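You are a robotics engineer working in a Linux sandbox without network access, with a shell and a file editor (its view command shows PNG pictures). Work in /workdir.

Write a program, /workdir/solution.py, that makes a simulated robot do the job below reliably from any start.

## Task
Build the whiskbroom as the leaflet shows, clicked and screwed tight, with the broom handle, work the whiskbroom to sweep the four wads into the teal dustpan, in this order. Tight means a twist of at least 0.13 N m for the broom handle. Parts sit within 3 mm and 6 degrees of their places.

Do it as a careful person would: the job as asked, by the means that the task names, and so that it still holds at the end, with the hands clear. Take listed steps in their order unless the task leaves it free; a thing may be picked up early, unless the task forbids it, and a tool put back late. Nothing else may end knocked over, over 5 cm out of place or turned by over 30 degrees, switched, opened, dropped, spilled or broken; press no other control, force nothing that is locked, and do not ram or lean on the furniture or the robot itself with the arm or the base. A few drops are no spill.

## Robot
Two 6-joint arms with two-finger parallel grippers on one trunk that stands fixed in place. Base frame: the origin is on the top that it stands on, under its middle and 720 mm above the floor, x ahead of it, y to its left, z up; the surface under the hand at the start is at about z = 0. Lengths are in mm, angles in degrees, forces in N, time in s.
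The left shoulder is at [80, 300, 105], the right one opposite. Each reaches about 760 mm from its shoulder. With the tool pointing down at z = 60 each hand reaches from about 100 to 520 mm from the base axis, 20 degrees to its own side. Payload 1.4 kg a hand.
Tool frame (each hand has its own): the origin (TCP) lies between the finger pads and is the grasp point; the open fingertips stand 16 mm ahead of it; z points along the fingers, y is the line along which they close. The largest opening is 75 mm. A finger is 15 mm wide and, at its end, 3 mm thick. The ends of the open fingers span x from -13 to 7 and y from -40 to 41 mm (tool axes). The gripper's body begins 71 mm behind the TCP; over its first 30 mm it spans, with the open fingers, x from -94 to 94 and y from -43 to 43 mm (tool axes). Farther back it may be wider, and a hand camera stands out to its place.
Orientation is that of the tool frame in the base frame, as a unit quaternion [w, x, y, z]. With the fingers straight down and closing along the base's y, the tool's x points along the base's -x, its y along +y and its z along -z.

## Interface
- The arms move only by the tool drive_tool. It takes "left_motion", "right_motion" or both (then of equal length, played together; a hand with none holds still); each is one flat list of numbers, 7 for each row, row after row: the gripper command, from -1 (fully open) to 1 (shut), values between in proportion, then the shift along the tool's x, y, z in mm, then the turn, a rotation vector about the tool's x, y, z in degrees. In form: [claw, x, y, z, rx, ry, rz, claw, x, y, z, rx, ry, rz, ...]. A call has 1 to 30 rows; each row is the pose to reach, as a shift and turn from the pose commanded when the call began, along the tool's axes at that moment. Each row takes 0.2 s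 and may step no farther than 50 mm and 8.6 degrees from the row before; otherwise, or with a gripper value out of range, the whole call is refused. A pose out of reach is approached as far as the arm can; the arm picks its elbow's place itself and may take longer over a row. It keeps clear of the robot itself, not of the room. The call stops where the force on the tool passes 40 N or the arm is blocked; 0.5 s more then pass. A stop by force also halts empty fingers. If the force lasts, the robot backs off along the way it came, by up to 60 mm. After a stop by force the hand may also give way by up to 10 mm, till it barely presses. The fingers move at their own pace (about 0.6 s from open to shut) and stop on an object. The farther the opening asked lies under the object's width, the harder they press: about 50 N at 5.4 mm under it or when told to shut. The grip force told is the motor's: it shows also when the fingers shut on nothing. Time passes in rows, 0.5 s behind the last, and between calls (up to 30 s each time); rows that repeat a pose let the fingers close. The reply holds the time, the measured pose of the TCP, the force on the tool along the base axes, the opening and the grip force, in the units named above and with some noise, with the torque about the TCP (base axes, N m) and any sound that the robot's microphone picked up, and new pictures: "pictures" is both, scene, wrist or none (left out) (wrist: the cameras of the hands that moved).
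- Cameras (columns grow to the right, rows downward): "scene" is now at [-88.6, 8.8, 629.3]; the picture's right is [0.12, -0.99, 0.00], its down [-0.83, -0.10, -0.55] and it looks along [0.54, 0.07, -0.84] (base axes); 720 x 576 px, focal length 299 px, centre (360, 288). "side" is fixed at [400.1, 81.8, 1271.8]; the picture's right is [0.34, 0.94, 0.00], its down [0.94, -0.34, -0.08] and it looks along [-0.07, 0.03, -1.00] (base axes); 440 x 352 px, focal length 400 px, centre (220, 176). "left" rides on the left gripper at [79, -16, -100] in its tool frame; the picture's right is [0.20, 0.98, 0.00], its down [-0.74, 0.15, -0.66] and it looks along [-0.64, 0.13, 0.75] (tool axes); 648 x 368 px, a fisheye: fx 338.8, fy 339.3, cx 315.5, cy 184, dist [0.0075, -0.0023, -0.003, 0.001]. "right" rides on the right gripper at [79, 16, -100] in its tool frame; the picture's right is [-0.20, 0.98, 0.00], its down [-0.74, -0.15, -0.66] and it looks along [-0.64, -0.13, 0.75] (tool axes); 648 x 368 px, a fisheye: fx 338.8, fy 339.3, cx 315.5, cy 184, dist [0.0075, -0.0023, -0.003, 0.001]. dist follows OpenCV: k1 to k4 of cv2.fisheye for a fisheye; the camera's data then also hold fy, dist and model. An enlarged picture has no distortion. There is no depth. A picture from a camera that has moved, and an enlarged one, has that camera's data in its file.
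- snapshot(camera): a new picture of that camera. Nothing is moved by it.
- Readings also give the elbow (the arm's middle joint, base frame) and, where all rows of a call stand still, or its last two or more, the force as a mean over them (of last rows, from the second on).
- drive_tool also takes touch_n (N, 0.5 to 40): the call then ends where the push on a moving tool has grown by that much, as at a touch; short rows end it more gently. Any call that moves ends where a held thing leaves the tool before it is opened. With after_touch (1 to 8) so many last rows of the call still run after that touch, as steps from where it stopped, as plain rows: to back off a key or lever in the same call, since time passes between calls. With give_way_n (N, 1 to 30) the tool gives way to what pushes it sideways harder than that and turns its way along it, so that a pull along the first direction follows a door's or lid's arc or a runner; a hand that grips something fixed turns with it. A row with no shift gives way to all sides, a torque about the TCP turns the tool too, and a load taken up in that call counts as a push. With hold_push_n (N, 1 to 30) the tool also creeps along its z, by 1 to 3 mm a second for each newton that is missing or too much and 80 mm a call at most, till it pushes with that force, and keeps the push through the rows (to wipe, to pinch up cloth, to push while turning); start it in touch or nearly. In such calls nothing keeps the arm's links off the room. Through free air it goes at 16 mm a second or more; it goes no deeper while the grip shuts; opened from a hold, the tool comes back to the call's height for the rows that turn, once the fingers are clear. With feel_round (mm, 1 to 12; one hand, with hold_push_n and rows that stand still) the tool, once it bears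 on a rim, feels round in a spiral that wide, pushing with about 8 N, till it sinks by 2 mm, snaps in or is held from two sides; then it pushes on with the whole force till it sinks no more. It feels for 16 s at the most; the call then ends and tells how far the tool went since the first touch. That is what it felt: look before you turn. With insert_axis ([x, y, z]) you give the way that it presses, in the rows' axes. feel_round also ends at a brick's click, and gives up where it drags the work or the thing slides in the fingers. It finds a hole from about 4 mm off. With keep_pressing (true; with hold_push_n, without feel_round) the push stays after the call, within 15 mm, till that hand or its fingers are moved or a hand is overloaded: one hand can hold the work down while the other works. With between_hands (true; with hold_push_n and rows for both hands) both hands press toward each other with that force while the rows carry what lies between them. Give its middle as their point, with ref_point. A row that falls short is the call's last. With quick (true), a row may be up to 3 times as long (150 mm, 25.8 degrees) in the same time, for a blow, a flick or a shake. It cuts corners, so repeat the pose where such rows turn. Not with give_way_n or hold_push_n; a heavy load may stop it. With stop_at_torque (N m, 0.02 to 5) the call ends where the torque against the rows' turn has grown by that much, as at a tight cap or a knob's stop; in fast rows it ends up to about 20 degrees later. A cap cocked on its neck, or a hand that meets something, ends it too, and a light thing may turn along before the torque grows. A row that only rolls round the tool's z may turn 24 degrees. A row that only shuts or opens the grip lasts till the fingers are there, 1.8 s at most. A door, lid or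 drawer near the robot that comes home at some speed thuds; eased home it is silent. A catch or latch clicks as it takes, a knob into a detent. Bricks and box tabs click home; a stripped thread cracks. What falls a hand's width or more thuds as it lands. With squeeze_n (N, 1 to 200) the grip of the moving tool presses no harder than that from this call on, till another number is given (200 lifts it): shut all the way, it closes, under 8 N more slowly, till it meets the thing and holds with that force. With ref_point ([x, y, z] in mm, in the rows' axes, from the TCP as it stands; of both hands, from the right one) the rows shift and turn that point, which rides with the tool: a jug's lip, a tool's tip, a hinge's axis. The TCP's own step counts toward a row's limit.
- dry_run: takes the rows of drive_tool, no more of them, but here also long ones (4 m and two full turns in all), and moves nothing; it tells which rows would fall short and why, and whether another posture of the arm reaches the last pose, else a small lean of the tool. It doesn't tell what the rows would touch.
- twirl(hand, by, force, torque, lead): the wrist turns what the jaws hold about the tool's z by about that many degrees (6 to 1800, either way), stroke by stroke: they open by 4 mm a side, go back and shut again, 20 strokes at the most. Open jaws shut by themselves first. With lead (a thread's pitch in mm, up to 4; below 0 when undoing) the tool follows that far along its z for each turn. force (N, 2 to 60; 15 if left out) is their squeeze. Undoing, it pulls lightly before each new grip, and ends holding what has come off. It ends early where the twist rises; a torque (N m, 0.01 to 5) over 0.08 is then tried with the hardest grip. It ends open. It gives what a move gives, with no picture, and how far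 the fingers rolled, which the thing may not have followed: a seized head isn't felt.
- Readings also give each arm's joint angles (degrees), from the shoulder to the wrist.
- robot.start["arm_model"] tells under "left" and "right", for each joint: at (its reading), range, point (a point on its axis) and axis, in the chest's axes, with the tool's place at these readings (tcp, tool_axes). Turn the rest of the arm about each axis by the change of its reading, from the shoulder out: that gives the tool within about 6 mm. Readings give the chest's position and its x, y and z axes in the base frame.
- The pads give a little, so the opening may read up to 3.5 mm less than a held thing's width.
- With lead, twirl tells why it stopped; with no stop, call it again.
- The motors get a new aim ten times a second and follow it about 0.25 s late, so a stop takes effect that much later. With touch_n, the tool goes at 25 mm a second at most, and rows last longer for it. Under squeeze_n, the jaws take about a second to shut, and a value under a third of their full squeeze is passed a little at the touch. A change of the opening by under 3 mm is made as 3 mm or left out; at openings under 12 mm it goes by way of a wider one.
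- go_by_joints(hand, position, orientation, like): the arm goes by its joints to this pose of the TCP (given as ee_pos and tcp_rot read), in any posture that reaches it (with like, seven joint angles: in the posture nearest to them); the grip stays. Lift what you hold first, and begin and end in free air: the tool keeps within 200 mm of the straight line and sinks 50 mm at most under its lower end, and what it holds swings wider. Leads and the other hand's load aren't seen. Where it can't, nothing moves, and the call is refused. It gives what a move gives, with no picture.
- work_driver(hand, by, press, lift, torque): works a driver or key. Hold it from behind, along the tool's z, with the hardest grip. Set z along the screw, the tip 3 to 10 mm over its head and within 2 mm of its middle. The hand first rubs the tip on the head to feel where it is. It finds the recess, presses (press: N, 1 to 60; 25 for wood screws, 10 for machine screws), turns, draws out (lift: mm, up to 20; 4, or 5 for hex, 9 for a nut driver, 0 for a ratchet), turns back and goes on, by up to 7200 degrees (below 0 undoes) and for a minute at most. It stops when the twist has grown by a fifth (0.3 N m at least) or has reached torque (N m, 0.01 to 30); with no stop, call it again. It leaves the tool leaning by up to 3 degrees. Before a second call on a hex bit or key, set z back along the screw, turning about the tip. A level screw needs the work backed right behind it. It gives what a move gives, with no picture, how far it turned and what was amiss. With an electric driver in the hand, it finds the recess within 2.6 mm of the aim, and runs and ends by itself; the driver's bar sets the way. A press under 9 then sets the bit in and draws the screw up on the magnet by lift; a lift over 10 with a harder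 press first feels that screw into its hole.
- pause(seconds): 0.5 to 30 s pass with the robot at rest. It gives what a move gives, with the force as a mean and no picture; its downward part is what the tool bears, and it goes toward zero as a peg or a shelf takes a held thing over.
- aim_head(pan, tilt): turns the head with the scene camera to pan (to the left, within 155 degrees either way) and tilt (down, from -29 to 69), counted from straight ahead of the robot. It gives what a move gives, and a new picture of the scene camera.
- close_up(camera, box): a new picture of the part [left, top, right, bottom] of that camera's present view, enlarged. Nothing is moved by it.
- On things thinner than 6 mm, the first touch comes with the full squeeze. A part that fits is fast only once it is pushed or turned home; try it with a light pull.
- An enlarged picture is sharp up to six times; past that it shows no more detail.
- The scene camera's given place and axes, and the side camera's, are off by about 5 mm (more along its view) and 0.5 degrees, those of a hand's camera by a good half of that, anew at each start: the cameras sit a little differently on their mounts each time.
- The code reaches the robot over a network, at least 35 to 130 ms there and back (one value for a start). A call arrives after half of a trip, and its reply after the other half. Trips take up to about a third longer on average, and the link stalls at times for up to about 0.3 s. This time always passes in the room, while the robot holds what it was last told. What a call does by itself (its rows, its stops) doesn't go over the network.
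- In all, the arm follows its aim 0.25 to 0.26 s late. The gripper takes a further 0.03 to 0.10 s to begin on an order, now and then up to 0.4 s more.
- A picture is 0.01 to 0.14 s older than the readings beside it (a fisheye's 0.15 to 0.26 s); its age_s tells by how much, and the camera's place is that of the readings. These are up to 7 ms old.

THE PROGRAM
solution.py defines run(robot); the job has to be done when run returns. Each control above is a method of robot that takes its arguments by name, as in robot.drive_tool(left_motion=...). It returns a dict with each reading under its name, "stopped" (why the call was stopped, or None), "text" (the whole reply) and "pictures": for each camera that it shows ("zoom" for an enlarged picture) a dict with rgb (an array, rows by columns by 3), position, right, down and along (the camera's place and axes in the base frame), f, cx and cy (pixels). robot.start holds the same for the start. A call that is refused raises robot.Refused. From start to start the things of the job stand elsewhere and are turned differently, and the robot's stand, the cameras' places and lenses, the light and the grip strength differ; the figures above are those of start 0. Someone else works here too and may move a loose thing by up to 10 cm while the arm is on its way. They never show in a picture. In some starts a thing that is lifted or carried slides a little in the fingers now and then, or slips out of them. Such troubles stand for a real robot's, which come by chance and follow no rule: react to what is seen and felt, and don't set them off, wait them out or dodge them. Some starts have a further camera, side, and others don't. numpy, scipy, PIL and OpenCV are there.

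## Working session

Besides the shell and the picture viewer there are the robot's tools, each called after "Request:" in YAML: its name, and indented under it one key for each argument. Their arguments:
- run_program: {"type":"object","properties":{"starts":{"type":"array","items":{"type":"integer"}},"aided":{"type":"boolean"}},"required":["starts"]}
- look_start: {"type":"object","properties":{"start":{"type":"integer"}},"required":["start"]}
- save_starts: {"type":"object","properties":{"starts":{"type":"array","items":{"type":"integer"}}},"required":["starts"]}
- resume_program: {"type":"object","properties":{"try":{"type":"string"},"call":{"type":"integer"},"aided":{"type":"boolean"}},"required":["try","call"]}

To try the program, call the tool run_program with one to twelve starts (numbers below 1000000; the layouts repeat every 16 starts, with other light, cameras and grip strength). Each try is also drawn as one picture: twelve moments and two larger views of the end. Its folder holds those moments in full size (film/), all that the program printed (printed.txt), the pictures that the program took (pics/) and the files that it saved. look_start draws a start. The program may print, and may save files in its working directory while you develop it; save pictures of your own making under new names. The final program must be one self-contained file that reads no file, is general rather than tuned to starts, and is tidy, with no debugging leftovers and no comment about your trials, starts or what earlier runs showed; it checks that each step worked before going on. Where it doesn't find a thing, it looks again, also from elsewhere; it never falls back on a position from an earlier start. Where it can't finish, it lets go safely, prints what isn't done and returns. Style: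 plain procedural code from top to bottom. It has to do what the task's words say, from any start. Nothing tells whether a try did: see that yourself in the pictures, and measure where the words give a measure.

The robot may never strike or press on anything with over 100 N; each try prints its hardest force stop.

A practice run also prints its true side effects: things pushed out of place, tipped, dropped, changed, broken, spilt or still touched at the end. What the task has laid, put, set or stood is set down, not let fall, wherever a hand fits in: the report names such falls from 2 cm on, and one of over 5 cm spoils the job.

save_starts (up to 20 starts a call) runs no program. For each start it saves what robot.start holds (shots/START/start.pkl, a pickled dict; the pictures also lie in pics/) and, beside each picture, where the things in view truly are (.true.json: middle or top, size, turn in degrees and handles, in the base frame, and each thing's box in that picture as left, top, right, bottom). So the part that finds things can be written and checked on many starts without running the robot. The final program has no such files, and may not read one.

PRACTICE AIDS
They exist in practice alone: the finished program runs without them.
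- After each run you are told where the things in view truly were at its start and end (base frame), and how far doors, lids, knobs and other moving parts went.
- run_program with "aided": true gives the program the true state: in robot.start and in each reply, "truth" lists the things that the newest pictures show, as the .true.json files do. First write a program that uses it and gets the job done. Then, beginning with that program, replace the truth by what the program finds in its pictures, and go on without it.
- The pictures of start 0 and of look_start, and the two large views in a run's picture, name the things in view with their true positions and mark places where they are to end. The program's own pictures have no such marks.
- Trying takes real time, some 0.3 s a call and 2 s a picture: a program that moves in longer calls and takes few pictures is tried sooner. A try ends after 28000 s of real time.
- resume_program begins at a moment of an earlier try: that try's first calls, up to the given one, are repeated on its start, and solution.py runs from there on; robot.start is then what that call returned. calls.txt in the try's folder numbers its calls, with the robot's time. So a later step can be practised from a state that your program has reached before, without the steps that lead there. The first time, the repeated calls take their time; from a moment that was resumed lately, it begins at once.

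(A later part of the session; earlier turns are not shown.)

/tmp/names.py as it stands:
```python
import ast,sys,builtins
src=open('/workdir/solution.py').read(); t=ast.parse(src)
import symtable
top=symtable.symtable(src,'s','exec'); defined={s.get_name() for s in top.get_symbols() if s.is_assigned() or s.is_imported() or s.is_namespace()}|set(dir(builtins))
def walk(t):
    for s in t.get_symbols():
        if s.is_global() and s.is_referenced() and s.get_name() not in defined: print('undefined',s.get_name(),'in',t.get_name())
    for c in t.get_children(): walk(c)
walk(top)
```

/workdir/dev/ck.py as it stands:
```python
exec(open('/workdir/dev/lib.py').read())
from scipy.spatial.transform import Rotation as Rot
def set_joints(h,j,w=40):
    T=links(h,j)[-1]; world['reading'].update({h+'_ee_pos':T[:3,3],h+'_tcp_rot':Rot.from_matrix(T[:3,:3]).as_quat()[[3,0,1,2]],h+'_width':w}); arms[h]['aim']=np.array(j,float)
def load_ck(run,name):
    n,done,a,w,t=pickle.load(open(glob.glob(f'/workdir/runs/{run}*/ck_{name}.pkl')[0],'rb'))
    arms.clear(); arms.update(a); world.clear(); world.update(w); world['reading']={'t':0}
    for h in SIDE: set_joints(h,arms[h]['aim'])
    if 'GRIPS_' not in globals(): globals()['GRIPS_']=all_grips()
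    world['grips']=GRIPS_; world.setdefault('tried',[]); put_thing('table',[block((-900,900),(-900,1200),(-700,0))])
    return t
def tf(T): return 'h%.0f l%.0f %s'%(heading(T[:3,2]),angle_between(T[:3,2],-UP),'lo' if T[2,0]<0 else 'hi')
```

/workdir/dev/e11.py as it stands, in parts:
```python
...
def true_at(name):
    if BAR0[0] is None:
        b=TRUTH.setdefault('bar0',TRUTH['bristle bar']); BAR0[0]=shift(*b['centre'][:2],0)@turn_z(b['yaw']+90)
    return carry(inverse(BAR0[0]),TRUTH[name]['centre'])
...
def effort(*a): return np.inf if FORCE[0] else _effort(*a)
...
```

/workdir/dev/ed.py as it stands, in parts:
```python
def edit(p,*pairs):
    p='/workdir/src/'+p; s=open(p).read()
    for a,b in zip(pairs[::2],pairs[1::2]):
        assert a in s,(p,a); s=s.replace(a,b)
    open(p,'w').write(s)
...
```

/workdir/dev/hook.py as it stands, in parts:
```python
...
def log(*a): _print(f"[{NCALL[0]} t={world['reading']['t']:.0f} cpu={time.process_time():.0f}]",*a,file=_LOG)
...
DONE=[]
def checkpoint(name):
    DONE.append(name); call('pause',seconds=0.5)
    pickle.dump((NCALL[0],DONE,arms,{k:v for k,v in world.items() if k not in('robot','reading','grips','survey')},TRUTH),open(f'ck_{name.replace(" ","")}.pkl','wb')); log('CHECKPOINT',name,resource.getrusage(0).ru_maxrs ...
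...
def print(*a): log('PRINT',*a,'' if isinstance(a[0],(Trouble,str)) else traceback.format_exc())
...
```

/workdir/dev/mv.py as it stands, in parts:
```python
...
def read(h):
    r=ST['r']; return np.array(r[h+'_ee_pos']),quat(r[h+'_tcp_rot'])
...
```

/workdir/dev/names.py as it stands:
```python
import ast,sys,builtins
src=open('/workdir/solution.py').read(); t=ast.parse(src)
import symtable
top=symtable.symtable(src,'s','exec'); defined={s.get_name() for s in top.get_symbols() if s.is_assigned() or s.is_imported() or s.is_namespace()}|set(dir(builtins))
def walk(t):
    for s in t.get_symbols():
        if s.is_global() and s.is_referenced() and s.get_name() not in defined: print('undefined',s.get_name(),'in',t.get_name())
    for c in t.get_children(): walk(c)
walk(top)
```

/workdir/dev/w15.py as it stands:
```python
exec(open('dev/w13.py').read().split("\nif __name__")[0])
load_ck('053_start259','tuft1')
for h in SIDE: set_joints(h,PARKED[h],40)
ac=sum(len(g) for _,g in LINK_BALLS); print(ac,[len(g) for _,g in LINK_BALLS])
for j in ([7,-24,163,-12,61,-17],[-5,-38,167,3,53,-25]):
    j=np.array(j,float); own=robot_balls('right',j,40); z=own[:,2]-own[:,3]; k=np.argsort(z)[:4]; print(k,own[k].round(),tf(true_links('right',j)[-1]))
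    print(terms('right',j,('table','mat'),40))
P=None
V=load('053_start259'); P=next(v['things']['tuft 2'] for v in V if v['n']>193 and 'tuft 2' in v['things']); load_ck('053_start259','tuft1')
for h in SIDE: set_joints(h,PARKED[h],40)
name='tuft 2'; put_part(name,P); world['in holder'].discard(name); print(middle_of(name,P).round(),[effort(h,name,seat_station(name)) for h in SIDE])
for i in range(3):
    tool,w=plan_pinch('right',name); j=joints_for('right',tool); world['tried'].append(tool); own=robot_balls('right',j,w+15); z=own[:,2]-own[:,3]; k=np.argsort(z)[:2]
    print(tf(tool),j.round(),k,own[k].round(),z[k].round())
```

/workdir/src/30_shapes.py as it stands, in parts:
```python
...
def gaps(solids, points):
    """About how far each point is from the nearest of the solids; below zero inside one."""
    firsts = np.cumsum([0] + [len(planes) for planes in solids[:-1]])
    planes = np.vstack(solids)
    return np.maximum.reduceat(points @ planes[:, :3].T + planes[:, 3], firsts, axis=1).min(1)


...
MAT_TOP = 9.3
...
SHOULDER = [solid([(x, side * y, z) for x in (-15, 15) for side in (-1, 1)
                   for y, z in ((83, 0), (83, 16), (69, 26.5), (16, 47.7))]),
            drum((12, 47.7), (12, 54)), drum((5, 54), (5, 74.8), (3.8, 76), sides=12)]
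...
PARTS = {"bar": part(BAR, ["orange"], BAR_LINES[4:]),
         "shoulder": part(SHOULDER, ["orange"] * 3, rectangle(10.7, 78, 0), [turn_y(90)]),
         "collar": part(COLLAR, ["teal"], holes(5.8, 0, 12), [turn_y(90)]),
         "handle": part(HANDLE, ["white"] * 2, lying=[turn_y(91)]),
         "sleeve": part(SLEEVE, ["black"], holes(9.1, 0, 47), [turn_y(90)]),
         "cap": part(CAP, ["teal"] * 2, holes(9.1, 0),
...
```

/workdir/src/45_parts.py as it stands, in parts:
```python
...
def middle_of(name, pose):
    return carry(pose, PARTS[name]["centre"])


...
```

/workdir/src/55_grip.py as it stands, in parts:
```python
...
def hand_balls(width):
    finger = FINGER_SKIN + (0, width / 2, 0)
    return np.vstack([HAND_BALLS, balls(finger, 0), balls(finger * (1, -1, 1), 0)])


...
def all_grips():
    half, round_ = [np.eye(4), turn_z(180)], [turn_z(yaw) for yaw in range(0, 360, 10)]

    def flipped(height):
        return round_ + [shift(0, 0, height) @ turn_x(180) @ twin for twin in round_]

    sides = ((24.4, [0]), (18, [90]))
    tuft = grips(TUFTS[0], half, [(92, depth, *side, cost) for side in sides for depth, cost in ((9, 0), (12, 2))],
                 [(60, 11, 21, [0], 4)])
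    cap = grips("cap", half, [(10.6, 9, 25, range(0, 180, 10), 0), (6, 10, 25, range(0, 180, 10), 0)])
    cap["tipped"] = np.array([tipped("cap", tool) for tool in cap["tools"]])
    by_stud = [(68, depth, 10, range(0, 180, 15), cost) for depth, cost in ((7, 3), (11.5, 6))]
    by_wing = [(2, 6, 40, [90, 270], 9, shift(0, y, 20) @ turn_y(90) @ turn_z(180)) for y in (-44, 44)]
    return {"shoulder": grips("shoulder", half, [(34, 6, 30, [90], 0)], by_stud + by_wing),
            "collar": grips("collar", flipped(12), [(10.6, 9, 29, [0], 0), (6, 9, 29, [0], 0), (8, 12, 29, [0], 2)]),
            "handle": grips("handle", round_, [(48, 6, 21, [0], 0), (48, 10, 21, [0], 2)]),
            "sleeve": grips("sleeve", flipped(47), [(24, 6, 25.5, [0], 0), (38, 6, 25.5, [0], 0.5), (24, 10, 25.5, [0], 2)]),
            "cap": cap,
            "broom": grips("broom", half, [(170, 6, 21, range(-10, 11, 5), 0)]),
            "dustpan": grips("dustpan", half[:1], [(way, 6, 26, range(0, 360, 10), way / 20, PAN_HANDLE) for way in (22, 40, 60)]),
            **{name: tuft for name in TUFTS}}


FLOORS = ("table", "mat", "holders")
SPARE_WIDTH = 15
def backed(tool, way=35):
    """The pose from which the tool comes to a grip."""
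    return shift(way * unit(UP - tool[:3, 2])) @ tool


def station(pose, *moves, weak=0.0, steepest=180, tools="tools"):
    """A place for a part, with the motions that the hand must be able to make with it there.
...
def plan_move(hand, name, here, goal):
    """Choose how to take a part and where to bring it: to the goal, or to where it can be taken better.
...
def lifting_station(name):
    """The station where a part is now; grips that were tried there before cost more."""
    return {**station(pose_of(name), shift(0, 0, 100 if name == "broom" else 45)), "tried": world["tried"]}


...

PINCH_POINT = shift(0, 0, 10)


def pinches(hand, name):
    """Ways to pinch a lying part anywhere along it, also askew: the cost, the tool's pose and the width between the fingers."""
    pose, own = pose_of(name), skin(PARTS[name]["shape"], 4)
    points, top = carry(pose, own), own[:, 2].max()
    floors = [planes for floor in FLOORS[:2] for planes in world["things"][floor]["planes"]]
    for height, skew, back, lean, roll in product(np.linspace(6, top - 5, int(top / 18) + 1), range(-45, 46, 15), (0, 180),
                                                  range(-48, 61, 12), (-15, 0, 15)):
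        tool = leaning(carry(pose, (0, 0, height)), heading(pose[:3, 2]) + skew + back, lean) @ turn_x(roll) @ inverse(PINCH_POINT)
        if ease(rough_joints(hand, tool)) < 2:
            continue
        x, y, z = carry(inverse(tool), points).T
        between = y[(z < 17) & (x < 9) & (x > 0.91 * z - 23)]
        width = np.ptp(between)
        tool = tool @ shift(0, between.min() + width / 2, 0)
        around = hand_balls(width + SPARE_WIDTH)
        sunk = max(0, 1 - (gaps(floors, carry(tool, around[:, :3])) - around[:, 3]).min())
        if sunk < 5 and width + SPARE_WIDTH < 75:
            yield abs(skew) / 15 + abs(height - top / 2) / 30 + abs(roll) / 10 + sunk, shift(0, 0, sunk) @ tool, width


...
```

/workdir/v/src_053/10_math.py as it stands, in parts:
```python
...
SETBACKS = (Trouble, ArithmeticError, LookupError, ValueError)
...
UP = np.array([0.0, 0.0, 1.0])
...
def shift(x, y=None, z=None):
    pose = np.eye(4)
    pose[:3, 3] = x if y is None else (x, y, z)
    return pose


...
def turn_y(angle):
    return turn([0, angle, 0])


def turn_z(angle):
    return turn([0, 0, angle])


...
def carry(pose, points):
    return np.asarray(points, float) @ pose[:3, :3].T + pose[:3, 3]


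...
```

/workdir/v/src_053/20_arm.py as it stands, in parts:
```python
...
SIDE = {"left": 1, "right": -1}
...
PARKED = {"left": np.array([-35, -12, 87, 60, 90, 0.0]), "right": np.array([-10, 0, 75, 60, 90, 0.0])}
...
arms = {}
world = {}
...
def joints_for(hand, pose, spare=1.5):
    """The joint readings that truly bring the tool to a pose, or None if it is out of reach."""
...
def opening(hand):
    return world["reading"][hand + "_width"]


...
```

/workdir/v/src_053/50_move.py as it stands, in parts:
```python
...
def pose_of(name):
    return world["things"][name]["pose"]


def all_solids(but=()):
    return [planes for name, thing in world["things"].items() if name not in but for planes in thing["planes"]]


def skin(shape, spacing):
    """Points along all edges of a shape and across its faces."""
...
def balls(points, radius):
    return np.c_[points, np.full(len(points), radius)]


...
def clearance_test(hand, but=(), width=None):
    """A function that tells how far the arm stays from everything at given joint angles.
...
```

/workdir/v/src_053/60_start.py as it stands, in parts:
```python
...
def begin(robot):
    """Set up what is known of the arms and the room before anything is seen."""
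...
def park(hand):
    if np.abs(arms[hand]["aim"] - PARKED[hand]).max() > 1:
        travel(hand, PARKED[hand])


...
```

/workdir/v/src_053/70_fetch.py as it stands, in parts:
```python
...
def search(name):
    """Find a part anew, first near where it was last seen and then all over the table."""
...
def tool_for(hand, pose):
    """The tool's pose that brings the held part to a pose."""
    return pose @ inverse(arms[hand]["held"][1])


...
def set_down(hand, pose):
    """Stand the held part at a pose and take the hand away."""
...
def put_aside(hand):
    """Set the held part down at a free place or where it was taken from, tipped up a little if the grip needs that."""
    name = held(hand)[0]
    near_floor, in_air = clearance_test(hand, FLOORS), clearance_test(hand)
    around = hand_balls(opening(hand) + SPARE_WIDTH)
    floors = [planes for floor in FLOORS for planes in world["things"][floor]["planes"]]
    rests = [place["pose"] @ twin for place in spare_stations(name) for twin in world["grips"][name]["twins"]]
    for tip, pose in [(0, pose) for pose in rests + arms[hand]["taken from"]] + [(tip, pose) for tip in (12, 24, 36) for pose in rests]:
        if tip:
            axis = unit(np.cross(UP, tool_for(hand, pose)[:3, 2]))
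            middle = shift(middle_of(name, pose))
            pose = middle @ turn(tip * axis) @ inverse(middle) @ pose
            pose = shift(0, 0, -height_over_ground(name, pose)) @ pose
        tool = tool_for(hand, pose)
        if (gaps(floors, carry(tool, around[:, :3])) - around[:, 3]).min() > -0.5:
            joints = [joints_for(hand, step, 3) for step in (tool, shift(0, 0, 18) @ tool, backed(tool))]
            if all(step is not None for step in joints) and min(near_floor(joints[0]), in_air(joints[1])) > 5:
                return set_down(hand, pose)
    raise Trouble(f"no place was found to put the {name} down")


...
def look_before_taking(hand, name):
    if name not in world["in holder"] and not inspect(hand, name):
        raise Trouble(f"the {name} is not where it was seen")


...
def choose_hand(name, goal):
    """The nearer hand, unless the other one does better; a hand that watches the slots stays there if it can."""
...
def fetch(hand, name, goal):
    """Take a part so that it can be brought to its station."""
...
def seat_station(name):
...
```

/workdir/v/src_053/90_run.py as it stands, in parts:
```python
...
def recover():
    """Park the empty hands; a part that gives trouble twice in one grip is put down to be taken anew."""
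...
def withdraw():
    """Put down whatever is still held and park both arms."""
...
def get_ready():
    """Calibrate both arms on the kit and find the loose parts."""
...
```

```bash
cd /workdir && cat > /tmp/e1.py <<'EOF'
exec(open('/workdir/dev/ed.py').read())
edit('55_grip.py','''    by_wing = [(2, 6, 40, [90, 270], 9, shift(0, y, 20) @ turn_y(90) @ turn_z(180)) for y in (-44, 44)]
''','''    by_wing = [(2, 6, width, [90, 270], 9, shift(0, side * y, width / 2) @ turn_y(90))
               for y, width in ((44, 40), (64, 32)) for side in (-1, 1)]
''','''PINCH_POINT = shift(0, 0, 10)

''','''PINCH_POINT = shift(0, 0, 10)


def floor_gap(hand, tool, width, floors=FLOORS):
    """How far the gripper at a pose, and its camera with a margin, stay from what things rest on."""
    around = np.vstack([hand_balls(width), balls([carry(arms[hand]["mount"], (0, 0, -10))], 25)])
    solids = [planes for floor in floors for planes in world["things"][floor]["planes"]]
    return (gaps(solids, carry(tool, around[:, :3])) - around[:, 3]).min()

''','''    floors = [planes for floor in FLOORS[:2] for planes in world["things"][floor]["planes"]]
    for height, skew''','''    for height, skew''','''        around = hand_balls(width + SPARE_WIDTH)
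        sunk = max(0, 1 - (gaps(floors, carry(tool, around[:, :3])) - around[:, 3]).min())
''','''        sunk = max(0, 1 - floor_gap(hand, tool, width + SPARE_WIDTH, FLOORS[:2]))
''')
edit('70_fetch.py','''    around = hand_balls(opening(hand) + SPARE_WIDTH)
    floors = [planes for floor in FLOORS for planes in world["things"][floor]["planes"]]
''','','''        if (gaps(floors, carry(tool, around[:, :3])) - around[:, 3]).min() > -0.5:
''','''        if floor_gap(hand, tool, opening(hand) + SPARE_WIDTH) > -0.5:
''')
EOF
python /tmp/e1.py; (python dev/w15.py | tail -3 > /tmp/o1 & python dev/w13.py > /tmp/o2; wait); cat /tmp/o1 /tmp/o2; grep -n 'put_aside' src/*.py; cat dev/e11.py
```

```text
 [-365. -344.   62.   55.]] [-33.   7.]
h43 l24 lo [ 14. -13. 138.  33.  78. -24.] [0 1] [[-365. -344.   22.   55.]
 [-365. -344.   62.   55.]] [-33.   7.]
2027 210
as it stood
   right h-28 l16 lo w 10 at [-7.  0. 69.] -> [-125.  -40.   24.] tilt 90 False 28 10s
   right h-30 l21 hi w 10 at [-7.  0. 71.] -> [ -0.   0. 139.] tilt 0 True 12 0s
lying -5
   right h85 l33 lo w 32 at [-7. 61. 16.] -> [-125.  -40.   24.] tilt 90 False 34 13s
   right h120 l3 hi w 10 at [-7.  0. 68.] -> [ -0.   0. 139.] tilt 0 True 12 1s
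lying 20
   left h-70 l15 lo w 32 at [-8. 66. 16.] -> [-125.   50.   24.] tilt 90 False 32 8s
   left h60 l0 lo w 10 at [-7.  0. 68.] -> [ -0.   0. 139.] tilt 0 True 12 0s
261
   left h1 l29 lo w 21.0 at [-11.   0.  59.] -> [-125.   50.   17.] tilt 88 False 26 2s
   left h60 l1 hi w 24.4 at [-9.  0. 92.] -> [  0. -64.  84.] tilt 0 True 8 1s
src/70_fetch.py:136:def put_aside(hand):
src/70_fetch.py:201:            return put_aside(hand)
src/80_sweep.py:249:            put_aside("left")
src/90_run.py:36:                put_aside(hand)
src/90_run.py:60:                    put_aside(hand)
BAR0=[None]
def true_at(name):
    if BAR0[0] is None:
        b=TRUTH.setdefault('bar0',TRUTH['bristle bar']); BAR0[0]=shift(*b['centre'][:2],0)@turn_z(b['yaw']+90)
    return carry(inverse(BAR0[0]),TRUTH[name]['centre'])
def show_wads(r):
    out=[]
    for n in WADS+['dustpan']:
        k='teal dustpan' if n=='dustpan' else n.replace('amber','orange').replace(' ',' tissue ')
        if k in TRUTH and n in world['things']: out.append((true_at(k)-pose_of(n)[:3,3])[:2].round())
    return r,out,(wad_places().round(),work_left(wad_places()),pose_of('dustpan')[:2,3].round(),round(heading(pose_of('dustpan')[:3,0]))) if r else ''
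survey_wads=traced(survey_wads,show_wads)
plan_stroke=traced(plan_stroke,lambda S:S if S is None else [(p[:3,3].round(),round(heading(p[:3,0]))) for p in S[::16]])
move_dustpan=traced(move_dustpan); put_aside=traced(put_aside); get_clear=traced(get_clear); push=traced(push)
_tb=take_broom
def take_broom():
    _tb(); checkpoint('broom')

_effort=effort; FORCE=[None]
def effort(*a): return np.inf if FORCE[0] else _effort(*a)
_pick=pick_out
def pick_out(name):
    _pick(name); FORCE[0]=None; log('PICKED OUT',name)
_pinches=pinches
def pinches(hand,name):
    axis=pose_of(name)[:3,2]
    for c,t,w in _pinches(hand,name):
        sk=abs(90-angle_between(axis,t[:3,1])); roll=abs(t[2,1])>0.1
        yield c+8*(FORCE[0]=='skew' and sk<25)+8*(FORCE[0]=='roll' and not roll),t,w
_pp=plan_pinch
def plan_pinch(hand,name):
    r=_pp(hand,name); p=pose_of(name)
    log('plan_pinch',hand,name,middle_of(name,p).round(),round(heading(p[:3,2])),r and (tf(r[0]),round(r[1]),'at',carry(inverse(p),carry(r[0],(0,0,10))).round(),'skew',round(90-angle_between(p[:3,2],r[0][:3,1])),'roll %.2f'%r[0][2,1])); return r
def topple(name,rng):
    hand='left'; park('right'); fetch(hand,name,seat_station(name))
    for _ in range(3000):
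        x,y=[(-80,-50),(-70,60),(-110,90),(-60,0)][rng.integers(4)]
        pose=shift(x,y,MAT_TOP+11)@turn_z(rng.uniform(0,360))@turn_y(30)@turn_z(rng.uniform(0,360))
        j=joints_for(hand,tool_for(hand,pose),3)
        if j is not None and clearance_test(hand,('mat','table'),60)(j)>8 and find_path(hand,j,5) and joints_for(hand,backed(tool_for(hand,pose))) is not None: break
    travel(hand,j); rest(hand); let_go(hand,60,pose); glide(hand,backed(tool_now(hand)),6); park(hand); del world['things'][name]
def experiment(robot):
    try:
        begin(robot); get_ready(); checkpoint('ready'); true_at('bristle bar')
        rng=np.random.default_rng(int(abs(robot.start['left_ee_pos'][0]*1e4+robot.start['right_ee_pos'][2]*100)))
        for name,how in zip(TUFTS,rng.permutation(['square','skew','roll'])):
            topple(name,rng); FORCE[0]=how; log('TEST',name,how); checkpoint('t'+name)
            persist(add_part,name); checkpoint(name)
        for name in ('sleeve','cap','collar'):
            if angle_between(pose_of(name)[:3,2],UP)>45 and angle_between(pose_of(name)[:3,2],UP)<150:
                FORCE[0]='skew'; log('TEST',name); persist(pick_out,name); log('inspect',inspect('left',name)); break
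        log('ALL DONE')
    except Trouble as trouble:
        log('GAVE UP',trouble)
    withdraw()
```

```bash
cd /workdir && sed -n 225,265p src/80_sweep.py; grep -h -B1 'put_aside left' runs/049_*/log.txt runs/053_start256/log.txt | grep -v '^--' | cut -c1-140 | tail -20; ls dev/*.py | tr '\n' ' '
```

```text
def sweep_with_broom():
    """Sweep stroke by stroke while the right camera watches, until no stroke is left that would help."""
    for _ in range(10):
        for batch in range(4):
            stroke = plan_stroke(inverse(arms["left"]["held"][1]), batch)
            if stroke is not None:
                break
            park("right")
        world["stuck"] = stroke is None
        if stroke is None:
            return
        sweep_once(stroke)
        stand_back()
        if not survey_wads("right") or not work_left(wad_places()).any():
            return


def sweep_wads():
    """Sweep until a look with the empty hand shows all wads in the dustpan."""
    for _ in range(6):
        park("right")
        if "held" in arms["left"]:
            put_aside("left")
        if "broom" not in world["things"]:
            search("broom")
            park("right")
        set_jaws("left", 75)
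        if not survey_wads("left"):
            raise Trouble("the dustpan and the four wads were not all found")
        if not work_left(wad_places()).any():
            return
        if world.pop("stuck", False) or not faces_wads():
            move_dustpan()
        else:
            take_broom()
            sweep_with_broom()
    raise Trouble("not all wads went into the dustpan")


[820 t=1611 cpu=168] set_down left 
[820 t=1611 cpu=168] put_aside left None
[651 t=1316 cpu=146] set_down left 
[651 t=1316 cpu=146] put_aside left None
[677 t=1356 cpu=153] set_down left 
[677 t=1356 cpu=153] put_aside left None
[681 t=1334 cpu=157] set_down left 
[681 t=1334 cpu=157] put_aside left None
[699 t=1418 cpu=201] set_down left 
[699 t=1418 cpu=201] put_aside left None
[700 t=1356 cpu=155] set_down left 
[700 t=1356 cpu=155] put_aside left None
[737 t=1474 cpu=175] set_down left 
[737 t=1474 cpu=175] put_aside left None
[157 t=316 cpu=79] set_down left 
[157 t=316 cpu=79] put_aside left None
[822 t=1650 cpu=287] set_down left 
[822 t=1650 cpu=287] put_aside left None
[876 t=1770 cpu=308] set_down left 
[876 t=1770 cpu=308] put_aside left None
dev/base.py dev/ck.py dev/design.py dev/draw.py dev/e1.py dev/e10.py dev/e11.py dev/e12.py dev/e13.py dev/e14.py dev/e2.py dev/e20.py dev/e21.py dev/e3.py dev/e4.py dev/e5.py dev/e6.py dev/e7.py dev/e8.py dev/e9.py dev/ed.py dev/ends.py dev/exp1.py dev/fake.py dev/fit.py dev/hook.py dev/kin.py dev/lay.py dev/lib.py dev/mv.py dev/names.py dev/o1.py dev/o2.py dev/o3.py dev/o4.py dev/o5.py dev/ov.py dev/ov2.py dev/p1.py dev/p10.py dev/p11.py dev/p2.py dev/p3.py dev/p4.py dev/p5.py dev/p6.py dev/p7.py dev/p8.py dev/p9.py dev/q1.py dev/q2.py dev/q3.py dev/q4.py dev/q5.py dev/q6.py dev/q7.py dev/q8.py dev/q9.py dev/r1.py dev/r2.py dev/r3.py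 dev/r4.py dev/r5.py dev/r6.py dev/r7.py dev/ready.py dev/s1.py dev/s10.py dev/s2.py dev/s3.py dev/s4.py dev/s5.py dev/s6.py dev/s7.py dev/s8.py dev/s9.py dev/sv.py dev/sz.py dev/t1.py dev/t10.py dev/t11.py dev/t12.py dev/t13.py dev/t14.py dev/t15.py dev/t16.py dev/t17.py dev/t2.py dev/t20.py dev/t21.py dev/t22.py dev/t23.py dev/t24.py dev/t25.py dev/t26.py dev/t27.py dev/t3.py dev/t30.py dev/t31.py dev/t32.py dev/t33.py dev/t34.py dev/t4.py dev/t5.py dev/t6.py dev/t7.py dev/t8.py dev/t9.py dev/top.py dev/u1.py dev/u10.py dev/u2.py dev/u3.py dev/u4.py dev/u5.py dev/u6.py dev/u7.py dev/u8.py dev/u9.py dev/viz.py dev/w1.py dev/w10.py dev/w11.py dev/w12.py dev/w13.py dev/w14.py dev/w15.py dev/w2.py dev/w3.py dev/w4.py dev/w5.py dev/w6.py dev/w7.py dev/w8.py dev/w9.py 
```

```bash
cd /workdir && cat > dev/w16.py <<'EOF'
import sys,pickle,glob,json,time,os
import numpy as np
np.set_printoptions(precision=2,suppress=True,linewidth=170)
for _f in sorted(glob.glob(sys.argv[1]+'/*.py')): exec(compile(open(_f).read(),_f,'exec'))
exec(open('/workdir/dev/ck.py').read().split('\n',1)[1])
runs=sorted(os.path.basename(os.path.dirname(p)) for p in glob.glob('/workdir/runs/04[3-9]*/ck_broom.pkl'))[-18:]
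for run in runs:
    load_ck(run,'broom'); got=[]; set_down=lambda h,p:got.append(p)
    if 'held' not in arms['left']: continue
    try: put_aside('left'); r=got[0][:3].round(1).tolist()
    except Trouble as e: r=e
    print(run,'aside',r,flush=True)
    for ck,name in (('ready','tuft 1'),('tuft5','tuft 6'),('tuft6','shoulder'),('shoulder','collar'),('collar','handle'),('handle','sleeve'),('sleeve','cap')):
        try: load_ck(run,ck)
        except IndexError: continue
        if name not in world['things']: continue
        for h in SIDE: set_joints(h,PARKED[h],40)
        h='left' if middle_of(name,pose_of(name))[1]>0 else 'right'
        try: tool,w,pose,at,c=plan_move(h,name,lifting_station(name),seat_station(name)); r=(tf(tool),float(w),middle_of(name,pose).round(),bool(at),round(c,1))
        except Trouble as e: r=e
        print(run,name,h,*r if type(r)==tuple else [r],flush=True)
EOF
time (python dev/w16.py v/src_047 > /tmp/o1 2>&1 & python dev/w16.py src > /tmp/o2 2>&1; wait); wc -l /tmp/o1 /tmp/o2; diff /tmp/o1 /tmp/o2; tail -3 /tmp/o2
```

```text
  144 /tmp/o1
  144 /tmp/o2
  288 total
29c29
< 045_start241 collar right h4 l33 lo 29.0 [  0.  -0. 161.] True 5.2
---
> 045_start241 collar right h-6 l33 lo 29.0 [ -0.   0. 161.] True 5.2
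049_start285 handle right h20 l51 lo 21.0 [ -0.   0. 225.] True 5.3
049_start285 sleeve right h7 l57 lo 25.5 [  0.   0. 251.] True 7.1
049_start285 cap right h16 l0 lo 25.0 [-125.  -40.   16.] False 19.5
real	2m43.961s
user	5m21.683s
sys	0m1.311s
```

```bash
cd /workdir && python - <<'EOF'
s=open('dev/e11.py').read().split("_effort=effort")[0]
s+='''
FORCE=[0]; _hc=hopeful_costs
def hopeful_costs(hand,name,place):
    c=_hc(hand,name,place)
    if FORCE[0] and name=='shoulder' and 'tried' in place: c[:,world['grips'][name]['widths']!=FORCE[0]]=np.inf
    return c
_take=take
def take(*a,**k):
    _take(*a,**k); FORCE[0]=0
def stand(name,rng,spots,rest_):
    hand=world['hand']=choose_hand(name,seat_station(name))
    if name=='shoulder':
        look_before_taking(hand,name); here=lifting_station(name)
        for _ in range(20):
            goal=station(shift(*spots[rng.integers(len(spots))],MAT_TOP)@turn_z(rng.uniform(0,360))@rest_)
            if gaps(all_solids((name,)+FLOORS[:2]),carry(goal['pose'],skin(SHOULDER,12))).min()>8 and effort(hand,name,goal)<20: break
        fetch(hand,name,goal); set_down(hand,goal['pose'])
    else:
        fetch(hand,name,seat_station(name))
        for _ in range(3000):
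            pose=shift(*spots[rng.integers(len(spots))],MAT_TOP)@turn_z(rng.uniform(0,360))@rest_
            j=joints_for(hand,tool_for(hand,pose),3)
            if j is not None and floor_gap(hand,tool_for(hand,pose),50)>3 and clearance_test(hand,('mat','table'),60)(j)>8 and joints_for(hand,backed(tool_for(hand,pose))) is not None: break
        set_down(hand,pose)
    park(hand); log('STOOD',name,pose_of(name)[:3,3].round()); del world['things'][name]; world['last seen'][name]=world['last seen'][name]+rng.uniform(-50,50,3)
def get_it(name):
    if name not in world['things']: search(name)
    hand=world['hand']=choose_hand(name,seat_station(name)); fetch(hand,name,seat_station(name)); log('GOT',name); put_aside(hand); park(hand)
def persist(step,*a):
    for attempt in range(4):
        try:
            if attempt: recover()
            return step(*a)
        except SETBACKS as trouble: print(trouble)
    log('GAVE UP',a); recover()
def experiment(robot):
    try:
        begin(robot); get_ready(); checkpoint('ready'); true_at('bristle bar')
        rng=np.random.default_rng(int(abs(robot.start['left_ee_pos'][0]*1e4+robot.start['right_ee_pos'][2]*100)))
        persist(stand,'shoulder',rng,[(-110,-10),(-120,30)],PARTS['shoulder']['rests'][1]); FORCE[0]=[32,40][rng.integers(2)]; log('TEST wing',FORCE[0]); persist(get_it,'shoulder'); FORCE[0]=0; checkpoint('s')
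        persist(stand,'tuft 1',rng,[(-40,110),(-90,190),(10,130),(-190,180)],np.eye(4)); persist(add_part,'tuft 1'); checkpoint('t')
        persist(stand,'handle',rng,[(-30,-130),(-160,-160),(0,-200)],np.eye(4)); persist(get_it,'handle')
        log('ALL DONE')
    except Trouble as trouble:
        log('GAVE UP',trouble)
    withdraw()
'''
open('dev/e15.py','w').write(s)
EOF
./mk e15 && python dev/names.py
```

```text
(no output)
```

Request:
run_program:
  starts: [259,261,263,267]
  aided: true

```text
start 259: the program ran to its end; ended at 10 s after 4 calls; force stops 0; side effects: none; picture: runs/054_start259/film.png
truly, at the start (base frame, mm): bristle bar middle [432.0, 39.0, 95.0], turned -91.0 degrees; broom collar middle [286.0, -171.0, 15.0], turned -57.0 degrees; grip sleeve middle [365.0, -240.0, 33.0], turned 150.0 degrees; bristle tuft middle [397.0, 314.0, 58.0], turned -91.0 degrees; bristle tuft middle [396.0, 254.0, 58.0], turned -91.0 degrees; bristle tuft middle [395.0, 194.0, 58.0], turned -91.0 degrees; bristle tuft middle [288.0, 317.0, 58.0], turned -91.0 degrees; bristle tuft middle [286.0, 257.0, 58.0], turned -91.0 degrees; bristle tuft middle [285.0, 197.0, 58.0], turned -91.0 degrees; broom shoulder middle [435.0, -205.0, 23.0], turned 94.0 degrees; broom handle middle [333.0, -149.0, 67.0], turned -91.0 degrees; hanging cap middle [276.0, -287.0, 9.0], turned -160.0 degrees; teal dustpan middle [557.0, 549.0, 32.0], turned 97.0 degrees; orange tissue wad middle [364.0, 452.0, 13.0], turned 167.0 degrees; red tissue wad middle [288.0, 438.0, 13.0], turned 27.0 degrees; green tissue wad middle [295.0, 512.0, 13.0], turned 8.0 degrees
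truly, at the end (base frame, mm): bristle bar middle [432.0, 39.0, 95.0], turned -91.0 degrees; broom collar middle [286.0, -171.0, 15.0], turned -57.0 degrees; grip sleeve middle [365.0, -240.0, 33.0], turned 150.0 degrees; bristle tuft middle [397.0, 314.0, 58.0], turned -91.0 degrees; bristle tuft middle [396.0, 254.0, 58.0], turned -91.0 degrees; bristle tuft middle [395.0, 194.0, 58.0], turned -91.0 degrees; bristle tuft middle [288.0, 317.0, 58.0], turned -91.0 degrees; bristle tuft middle [286.0, 257.0, 58.0], turned -91.0 degrees; bristle tuft middle [285.0, 197.0, 58.0], turned -91.0 degrees; broom shoulder middle [435.0, -205.0, 23.0], turned 94.0 degrees; broom handle middle [333.0, -149.0, 67.0], turned -91.0 degrees; hanging cap middle [276.0, -287.0, 9.0], turned -160.0 degrees; teal dustpan middle [557.0, 549.0, 32.0], turned 97.0 degrees; grey project board middle [342.0, 40.0, 49.0], turned -91.0 degrees; whiskbroom leaflet middle [611.0, -109.0, 133.0], turned -93.0 degrees; red tissue wad middle [288.0, 438.0, 13.0], turned 27.0 degrees
ERROR

start 261: the program ran to its end; ended at 10 s after 4 calls; force stops 0; side effects: none; picture: runs/054_start261/film.png
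truly, at the start (base frame, mm): bristle bar middle [415.0, 40.0, 95.0], turned -90.0 degrees; broom collar middle [279.0, -319.0, 6.0], turned -38.0 degrees; grip sleeve middle [293.0, -205.0, 33.0], turned -38.0 degrees; bristle tuft middle [375.0, 315.0, 58.0], turned -90.0 degrees; bristle tuft middle [375.0, 255.0, 58.0], turned -90.0 degrees; bristle tuft middle [375.0, 195.0, 58.0], turned -90.0 degrees; bristle tuft middle [265.0, 315.0, 58.0], turned -90.0 degrees; bristle tuft middle [265.0, 255.0, 58.0], turned -90.0 degrees; bristle tuft middle [265.0, 195.0, 58.0], turned -90.0 degrees; broom shoulder middle [392.0, -272.0, 22.0], turned -101.0 degrees; broom handle middle [320.0, -150.0, 67.0], turned -90.0 degrees; hanging cap middle [231.0, -193.0, 22.0], turned -112.0 degrees; teal dustpan middle [518.0, 480.0, 32.0], turned 173.0 degrees; orange tissue wad middle [313.0, 439.0, 13.0], turned 169.0 degrees; whiskbroom leaflet middle [572.0, -154.0, 133.0], turned -88.0 degrees; red tissue wad middle [243.0, 432.0, 13.0], turned 4.0 degrees
truly, at the end (base frame, mm): bristle bar middle [415.0, 40.0, 95.0], turned -90.0 degrees; broom collar middle [279.0, -319.0, 6.0], turned -38.0 degrees; grip sleeve middle [293.0, -205.0, 33.0], turned -38.0 degrees; bristle tuft middle [375.0, 315.0, 58.0], turned -90.0 degrees; bristle tuft middle [375.0, 255.0, 58.0], turned -90.0 degrees; bristle tuft middle [375.0, 195.0, 58.0], turned -90.0 degrees; bristle tuft middle [265.0, 315.0, 58.0], turned -90.0 degrees; bristle tuft middle [265.0, 255.0, 58.0], turned -90.0 degrees; bristle tuft middle [265.0, 195.0, 58.0], turned -90.0 degrees; broom shoulder middle [392.0, -272.0, 22.0], turned -101.0 degrees; broom handle middle [320.0, -150.0, 67.0], turned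 -90.0 degrees; hanging cap middle [231.0, -193.0, 22.0], turned -112.0 degrees; teal dustpan middle [518.0, 480.0, 32.0], turned 173.0 degrees; grey project board middle [325.0, 40.0, 49.0], turned -90.0 degrees; whiskbroom leaflet middle [572.0, -154.0, 133.0], turned -88.0 degrees; red tissue wad middle [243.0, 432.0, 13.0], turned 4.0 degrees
ERROR

start 263: the program ran to its end; ended at 10 s after 4 calls; force stops 0; side effects: none; picture: runs/054_start263/film.png
truly, at the start (base frame, mm): bristle bar middle [415.0, 40.0, 95.0], turned -90.0 degrees; broom collar middle [420.0, -303.0, 6.0], turned -69.0 degrees; grip sleeve middle [226.0, -138.0, 33.0], turned -157.0 degrees; bristle tuft middle [375.0, 315.0, 58.0], turned -90.0 degrees; bristle tuft middle [375.0, 255.0, 58.0], turned -90.0 degrees; bristle tuft middle [375.0, 195.0, 58.0], turned -90.0 degrees; bristle tuft middle [265.0, 315.0, 58.0], turned -90.0 degrees; bristle tuft middle [265.0, 255.0, 58.0], turned -90.0 degrees; bristle tuft middle [265.0, 195.0, 58.0], turned -90.0 degrees; broom shoulder middle [400.0, -173.0, 47.0], turned -90.0 degrees; broom handle middle [320.0, -150.0, 67.0], turned -90.0 degrees; hanging cap middle [304.0, -274.0, 17.0], turned -15.0 degrees; teal dustpan middle [518.0, 494.0, 32.0], turned 165.0 degrees; orange tissue wad middle [326.0, 440.0, 13.0], turned 163.0 degrees; small yellow t-shirt middle [606.0, 229.0, 32.0], its own corners (two of the hem, then the upper outer ends) [[527.0, 225.0, 1.0], [599.0, 233.0, 1.0], [655.0, 131.0, 1.0], [551.0, 306.0, 1.0]], the middle of its top edge [690.0, 206.0, 5.0], 21% lying open; red tissue wad middle [251.0, 443.0, 13.0], turned 13.0 degrees
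truly, at the end (base frame, mm): bristle bar middle [415.0, 40.0, 95.0], turned -90.0 degrees; broom collar middle [420.0, -303.0, 6.0], turned -69.0 degrees; grip sleeve middle [226.0, -138.0, 33.0], turned -157.0 degrees; bristle tuft middle [375.0, 315.0, 58.0], turned -90.0 degrees; bristle tuft middle [375.0, 255.0, 58.0], turned -90.0 degrees; bristle tuft middle [375.0, 195.0, 58.0], turned -90.0 degrees; bristle tuft middle [265.0, 315.0, 58.0], turned -90.0 degrees; bristle tuft middle [265.0, 255.0, 58.0], turned -90.0 degrees; bristle tuft middle [265.0, 195.0, 58.0], turned -90.0 degrees; broom shoulder middle [400.0, -173.0, 47.0], turned -90.0 degrees; broom handle middle [320.0, -150.0, 67.0], turned -90.0 degrees; hanging cap middle [304.0, -274.0, 17.0], turned -15.0 degrees; teal dustpan middle [518.0, 494.0, 32.0], turned 165.0 degrees; grey project board middle [325.0, 40.0, 49.0], turned -90.0 degrees; whiskbroom leaflet middle [594.0, -140.0, 133.0], turned -88.0 degrees; red tissue wad middle [251.0, 443.0, 13.0], turned 13.0 degrees
ERROR

start 267: the program ran to its end; ended at 10 s after 4 calls; force stops 0; side effects: none; picture: runs/054_start267/film.png
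truly, at the start (base frame, mm): bristle bar middle [448.0, -8.0, 95.0], turned -93.0 degrees; broom collar middle [275.0, -251.0, 15.0], turned 21.0 degrees; grip sleeve middle [422.0, -350.0, 24.0], turned -143.0 degrees; bristle tuft middle [421.0, 269.0, 58.0], turned -93.0 degrees; bristle tuft middle [419.0, 209.0, 58.0], turned -93.0 degrees; bristle tuft middle [416.0, 149.0, 58.0], turned -93.0 degrees; bristle tuft middle [312.0, 274.0, 58.0], turned -93.0 degrees; bristle tuft middle [309.0, 214.0, 58.0], turned -93.0 degrees; bristle tuft middle [306.0, 155.0, 58.0], turned -93.0 degrees; broom shoulder middle [437.0, -206.0, 23.0], turned -121.0 degrees; broom handle middle [344.0, -193.0, 67.0], turned -93.0 degrees; hanging cap middle [332.0, -313.0, 18.0], turned 48.0 degrees; teal dustpan middle [577.0, 426.0, 32.0], turned -177.0 degrees; orange tissue wad middle [377.0, 406.0, 13.0], turned 156.0 degrees; red tissue wad middle [290.0, 414.0, 13.0], turned 9.0 degrees; purple tissue wad middle [374.0, 475.0, 14.0], turned -18.0 degrees
truly, at the end (base frame, mm): bristle bar middle [448.0, -8.0, 95.0], turned -93.0 degrees; broom collar middle [275.0, -251.0, 15.0], turned 21.0 degrees; grip sleeve middle [422.0, -350.0, 24.0], turned -143.0 degrees; bristle tuft middle [421.0, 269.0, 58.0], turned -93.0 degrees; bristle tuft middle [419.0, 209.0, 58.0], turned -93.0 degrees; bristle tuft middle [416.0, 149.0, 58.0], turned -93.0 degrees; bristle tuft middle [312.0, 274.0, 58.0], turned -93.0 degrees; bristle tuft middle [309.0, 214.0, 58.0], turned -93.0 degrees; bristle tuft middle [306.0, 155.0, 58.0], turned -93.0 degrees; broom shoulder middle [437.0, -206.0, 23.0], turned -121.0 degrees; broom handle middle [344.0, -193.0, 67.0], turned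 -93.0 degrees; hanging cap middle [332.0, -313.0, 18.0], turned 48.0 degrees; teal dustpan middle [577.0, 426.0, 32.0], turned -177.0 degrees; grey project board middle [358.0, -3.0, 49.0], turned -93.0 degrees; whiskbroom leaflet middle [642.0, -260.0, 133.0], turned -86.0 degrees; red tissue wad middle [290.0, 414.0, 13.0], turned 9.0 degrees
ERROR
```

```bash
cd /workdir && tail -20 runs/054_start259/log.txt | cut -c1-200; tail -5 runs/054_start259/printed.txt | cut -c1-200; grep -n 'rise' src/*.py
```

```text
  File "solution.py", line 2749, in run
    try: experiment(robot)
         ~~~~~~~~~~^^^^^^^
  File "solution.py", line 2839, in experiment
    begin(robot); get_ready(); checkpoint('ready'); true_at('bristle bar')
                  ~~~~~~~~~^^
  File "solution.py", line 2681, in get_ready
    persist(find_kit, "left")
    ~~~~~~~^^^^^^^^^^^^^^^^^^
  File "solution.py", line 2834, in persist
    return step(*a)
  File "solution.py", line 1766, in find_kit
    views.append(take_picture(hand))
                 ~~~~~~~~~~~~^^^^^^
  File "solution.py", line 2712, in take_picture
    v=_take(*a,**k); VIEWS.append(v); v['n']=NCALL[0]
  File "solution.py", line 2757, in g
    r=f(*a,**k); log(f.__name__,*[x for x in a if isinstance(x,str)],show(r)); return r
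TypeError: take() missing 3 required positional arguments: 'name', 'tool', and 'width'

ERROR
src/40_see.py:259:        surprise = change_between(expected, view["camera"])
src/40_see.py:260:        if surprise @ np.linalg.solve(doubt + spread, surprise) < 70:
src/60_start.py:78:def rise():
src/90_run.py:78:    rise()
```

```bash
cd /workdir && sed -i 's/_take=take/_take9=take/; s/_take(\*a,\*\*k); FORCE/_take9(*a,**k); FORCE/' dev/e15.py && grep -n '_hc\b\|FORCE\|\bstand\b\|get_it' dev/hook.py src/*.py | head; ./mk e15 && python dev/names.py
```

```text
dev/hook.py:2:_LOG=open('log.txt','w',buffering=1); VIEWS=[]; NCALL=[0]; TRUTH={}; SEEN=set(); FORCES=[]
dev/hook.py:26:            if h+'_motion' in k: FORCES.append((h,NCALL[0],arms[h]['aim'].copy(),k[h+'_motion'][-7:],read_joints(h),r[h+'_force'],r[h+'_moment'],r.get('stopped')))
dev/hook.py:32:    pickle.dump({'views':out,'forces':FORCES,'truth':TRUTH,'last':{k:v for k,v in world['reading'].items() if k!='pictures'},'arms':arms,'world':{k:v for k,v in world.items() if k not in('robot','reading','grips','survey')},'start':{k:v for k,v in world['robot'].start.items() if k!='pictures'}},open('data.pkl','wb'))
src/45_parts.py:208:    """Fit a resting part to its edges; one that stands nearly upright is taken to stand straight."""
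```

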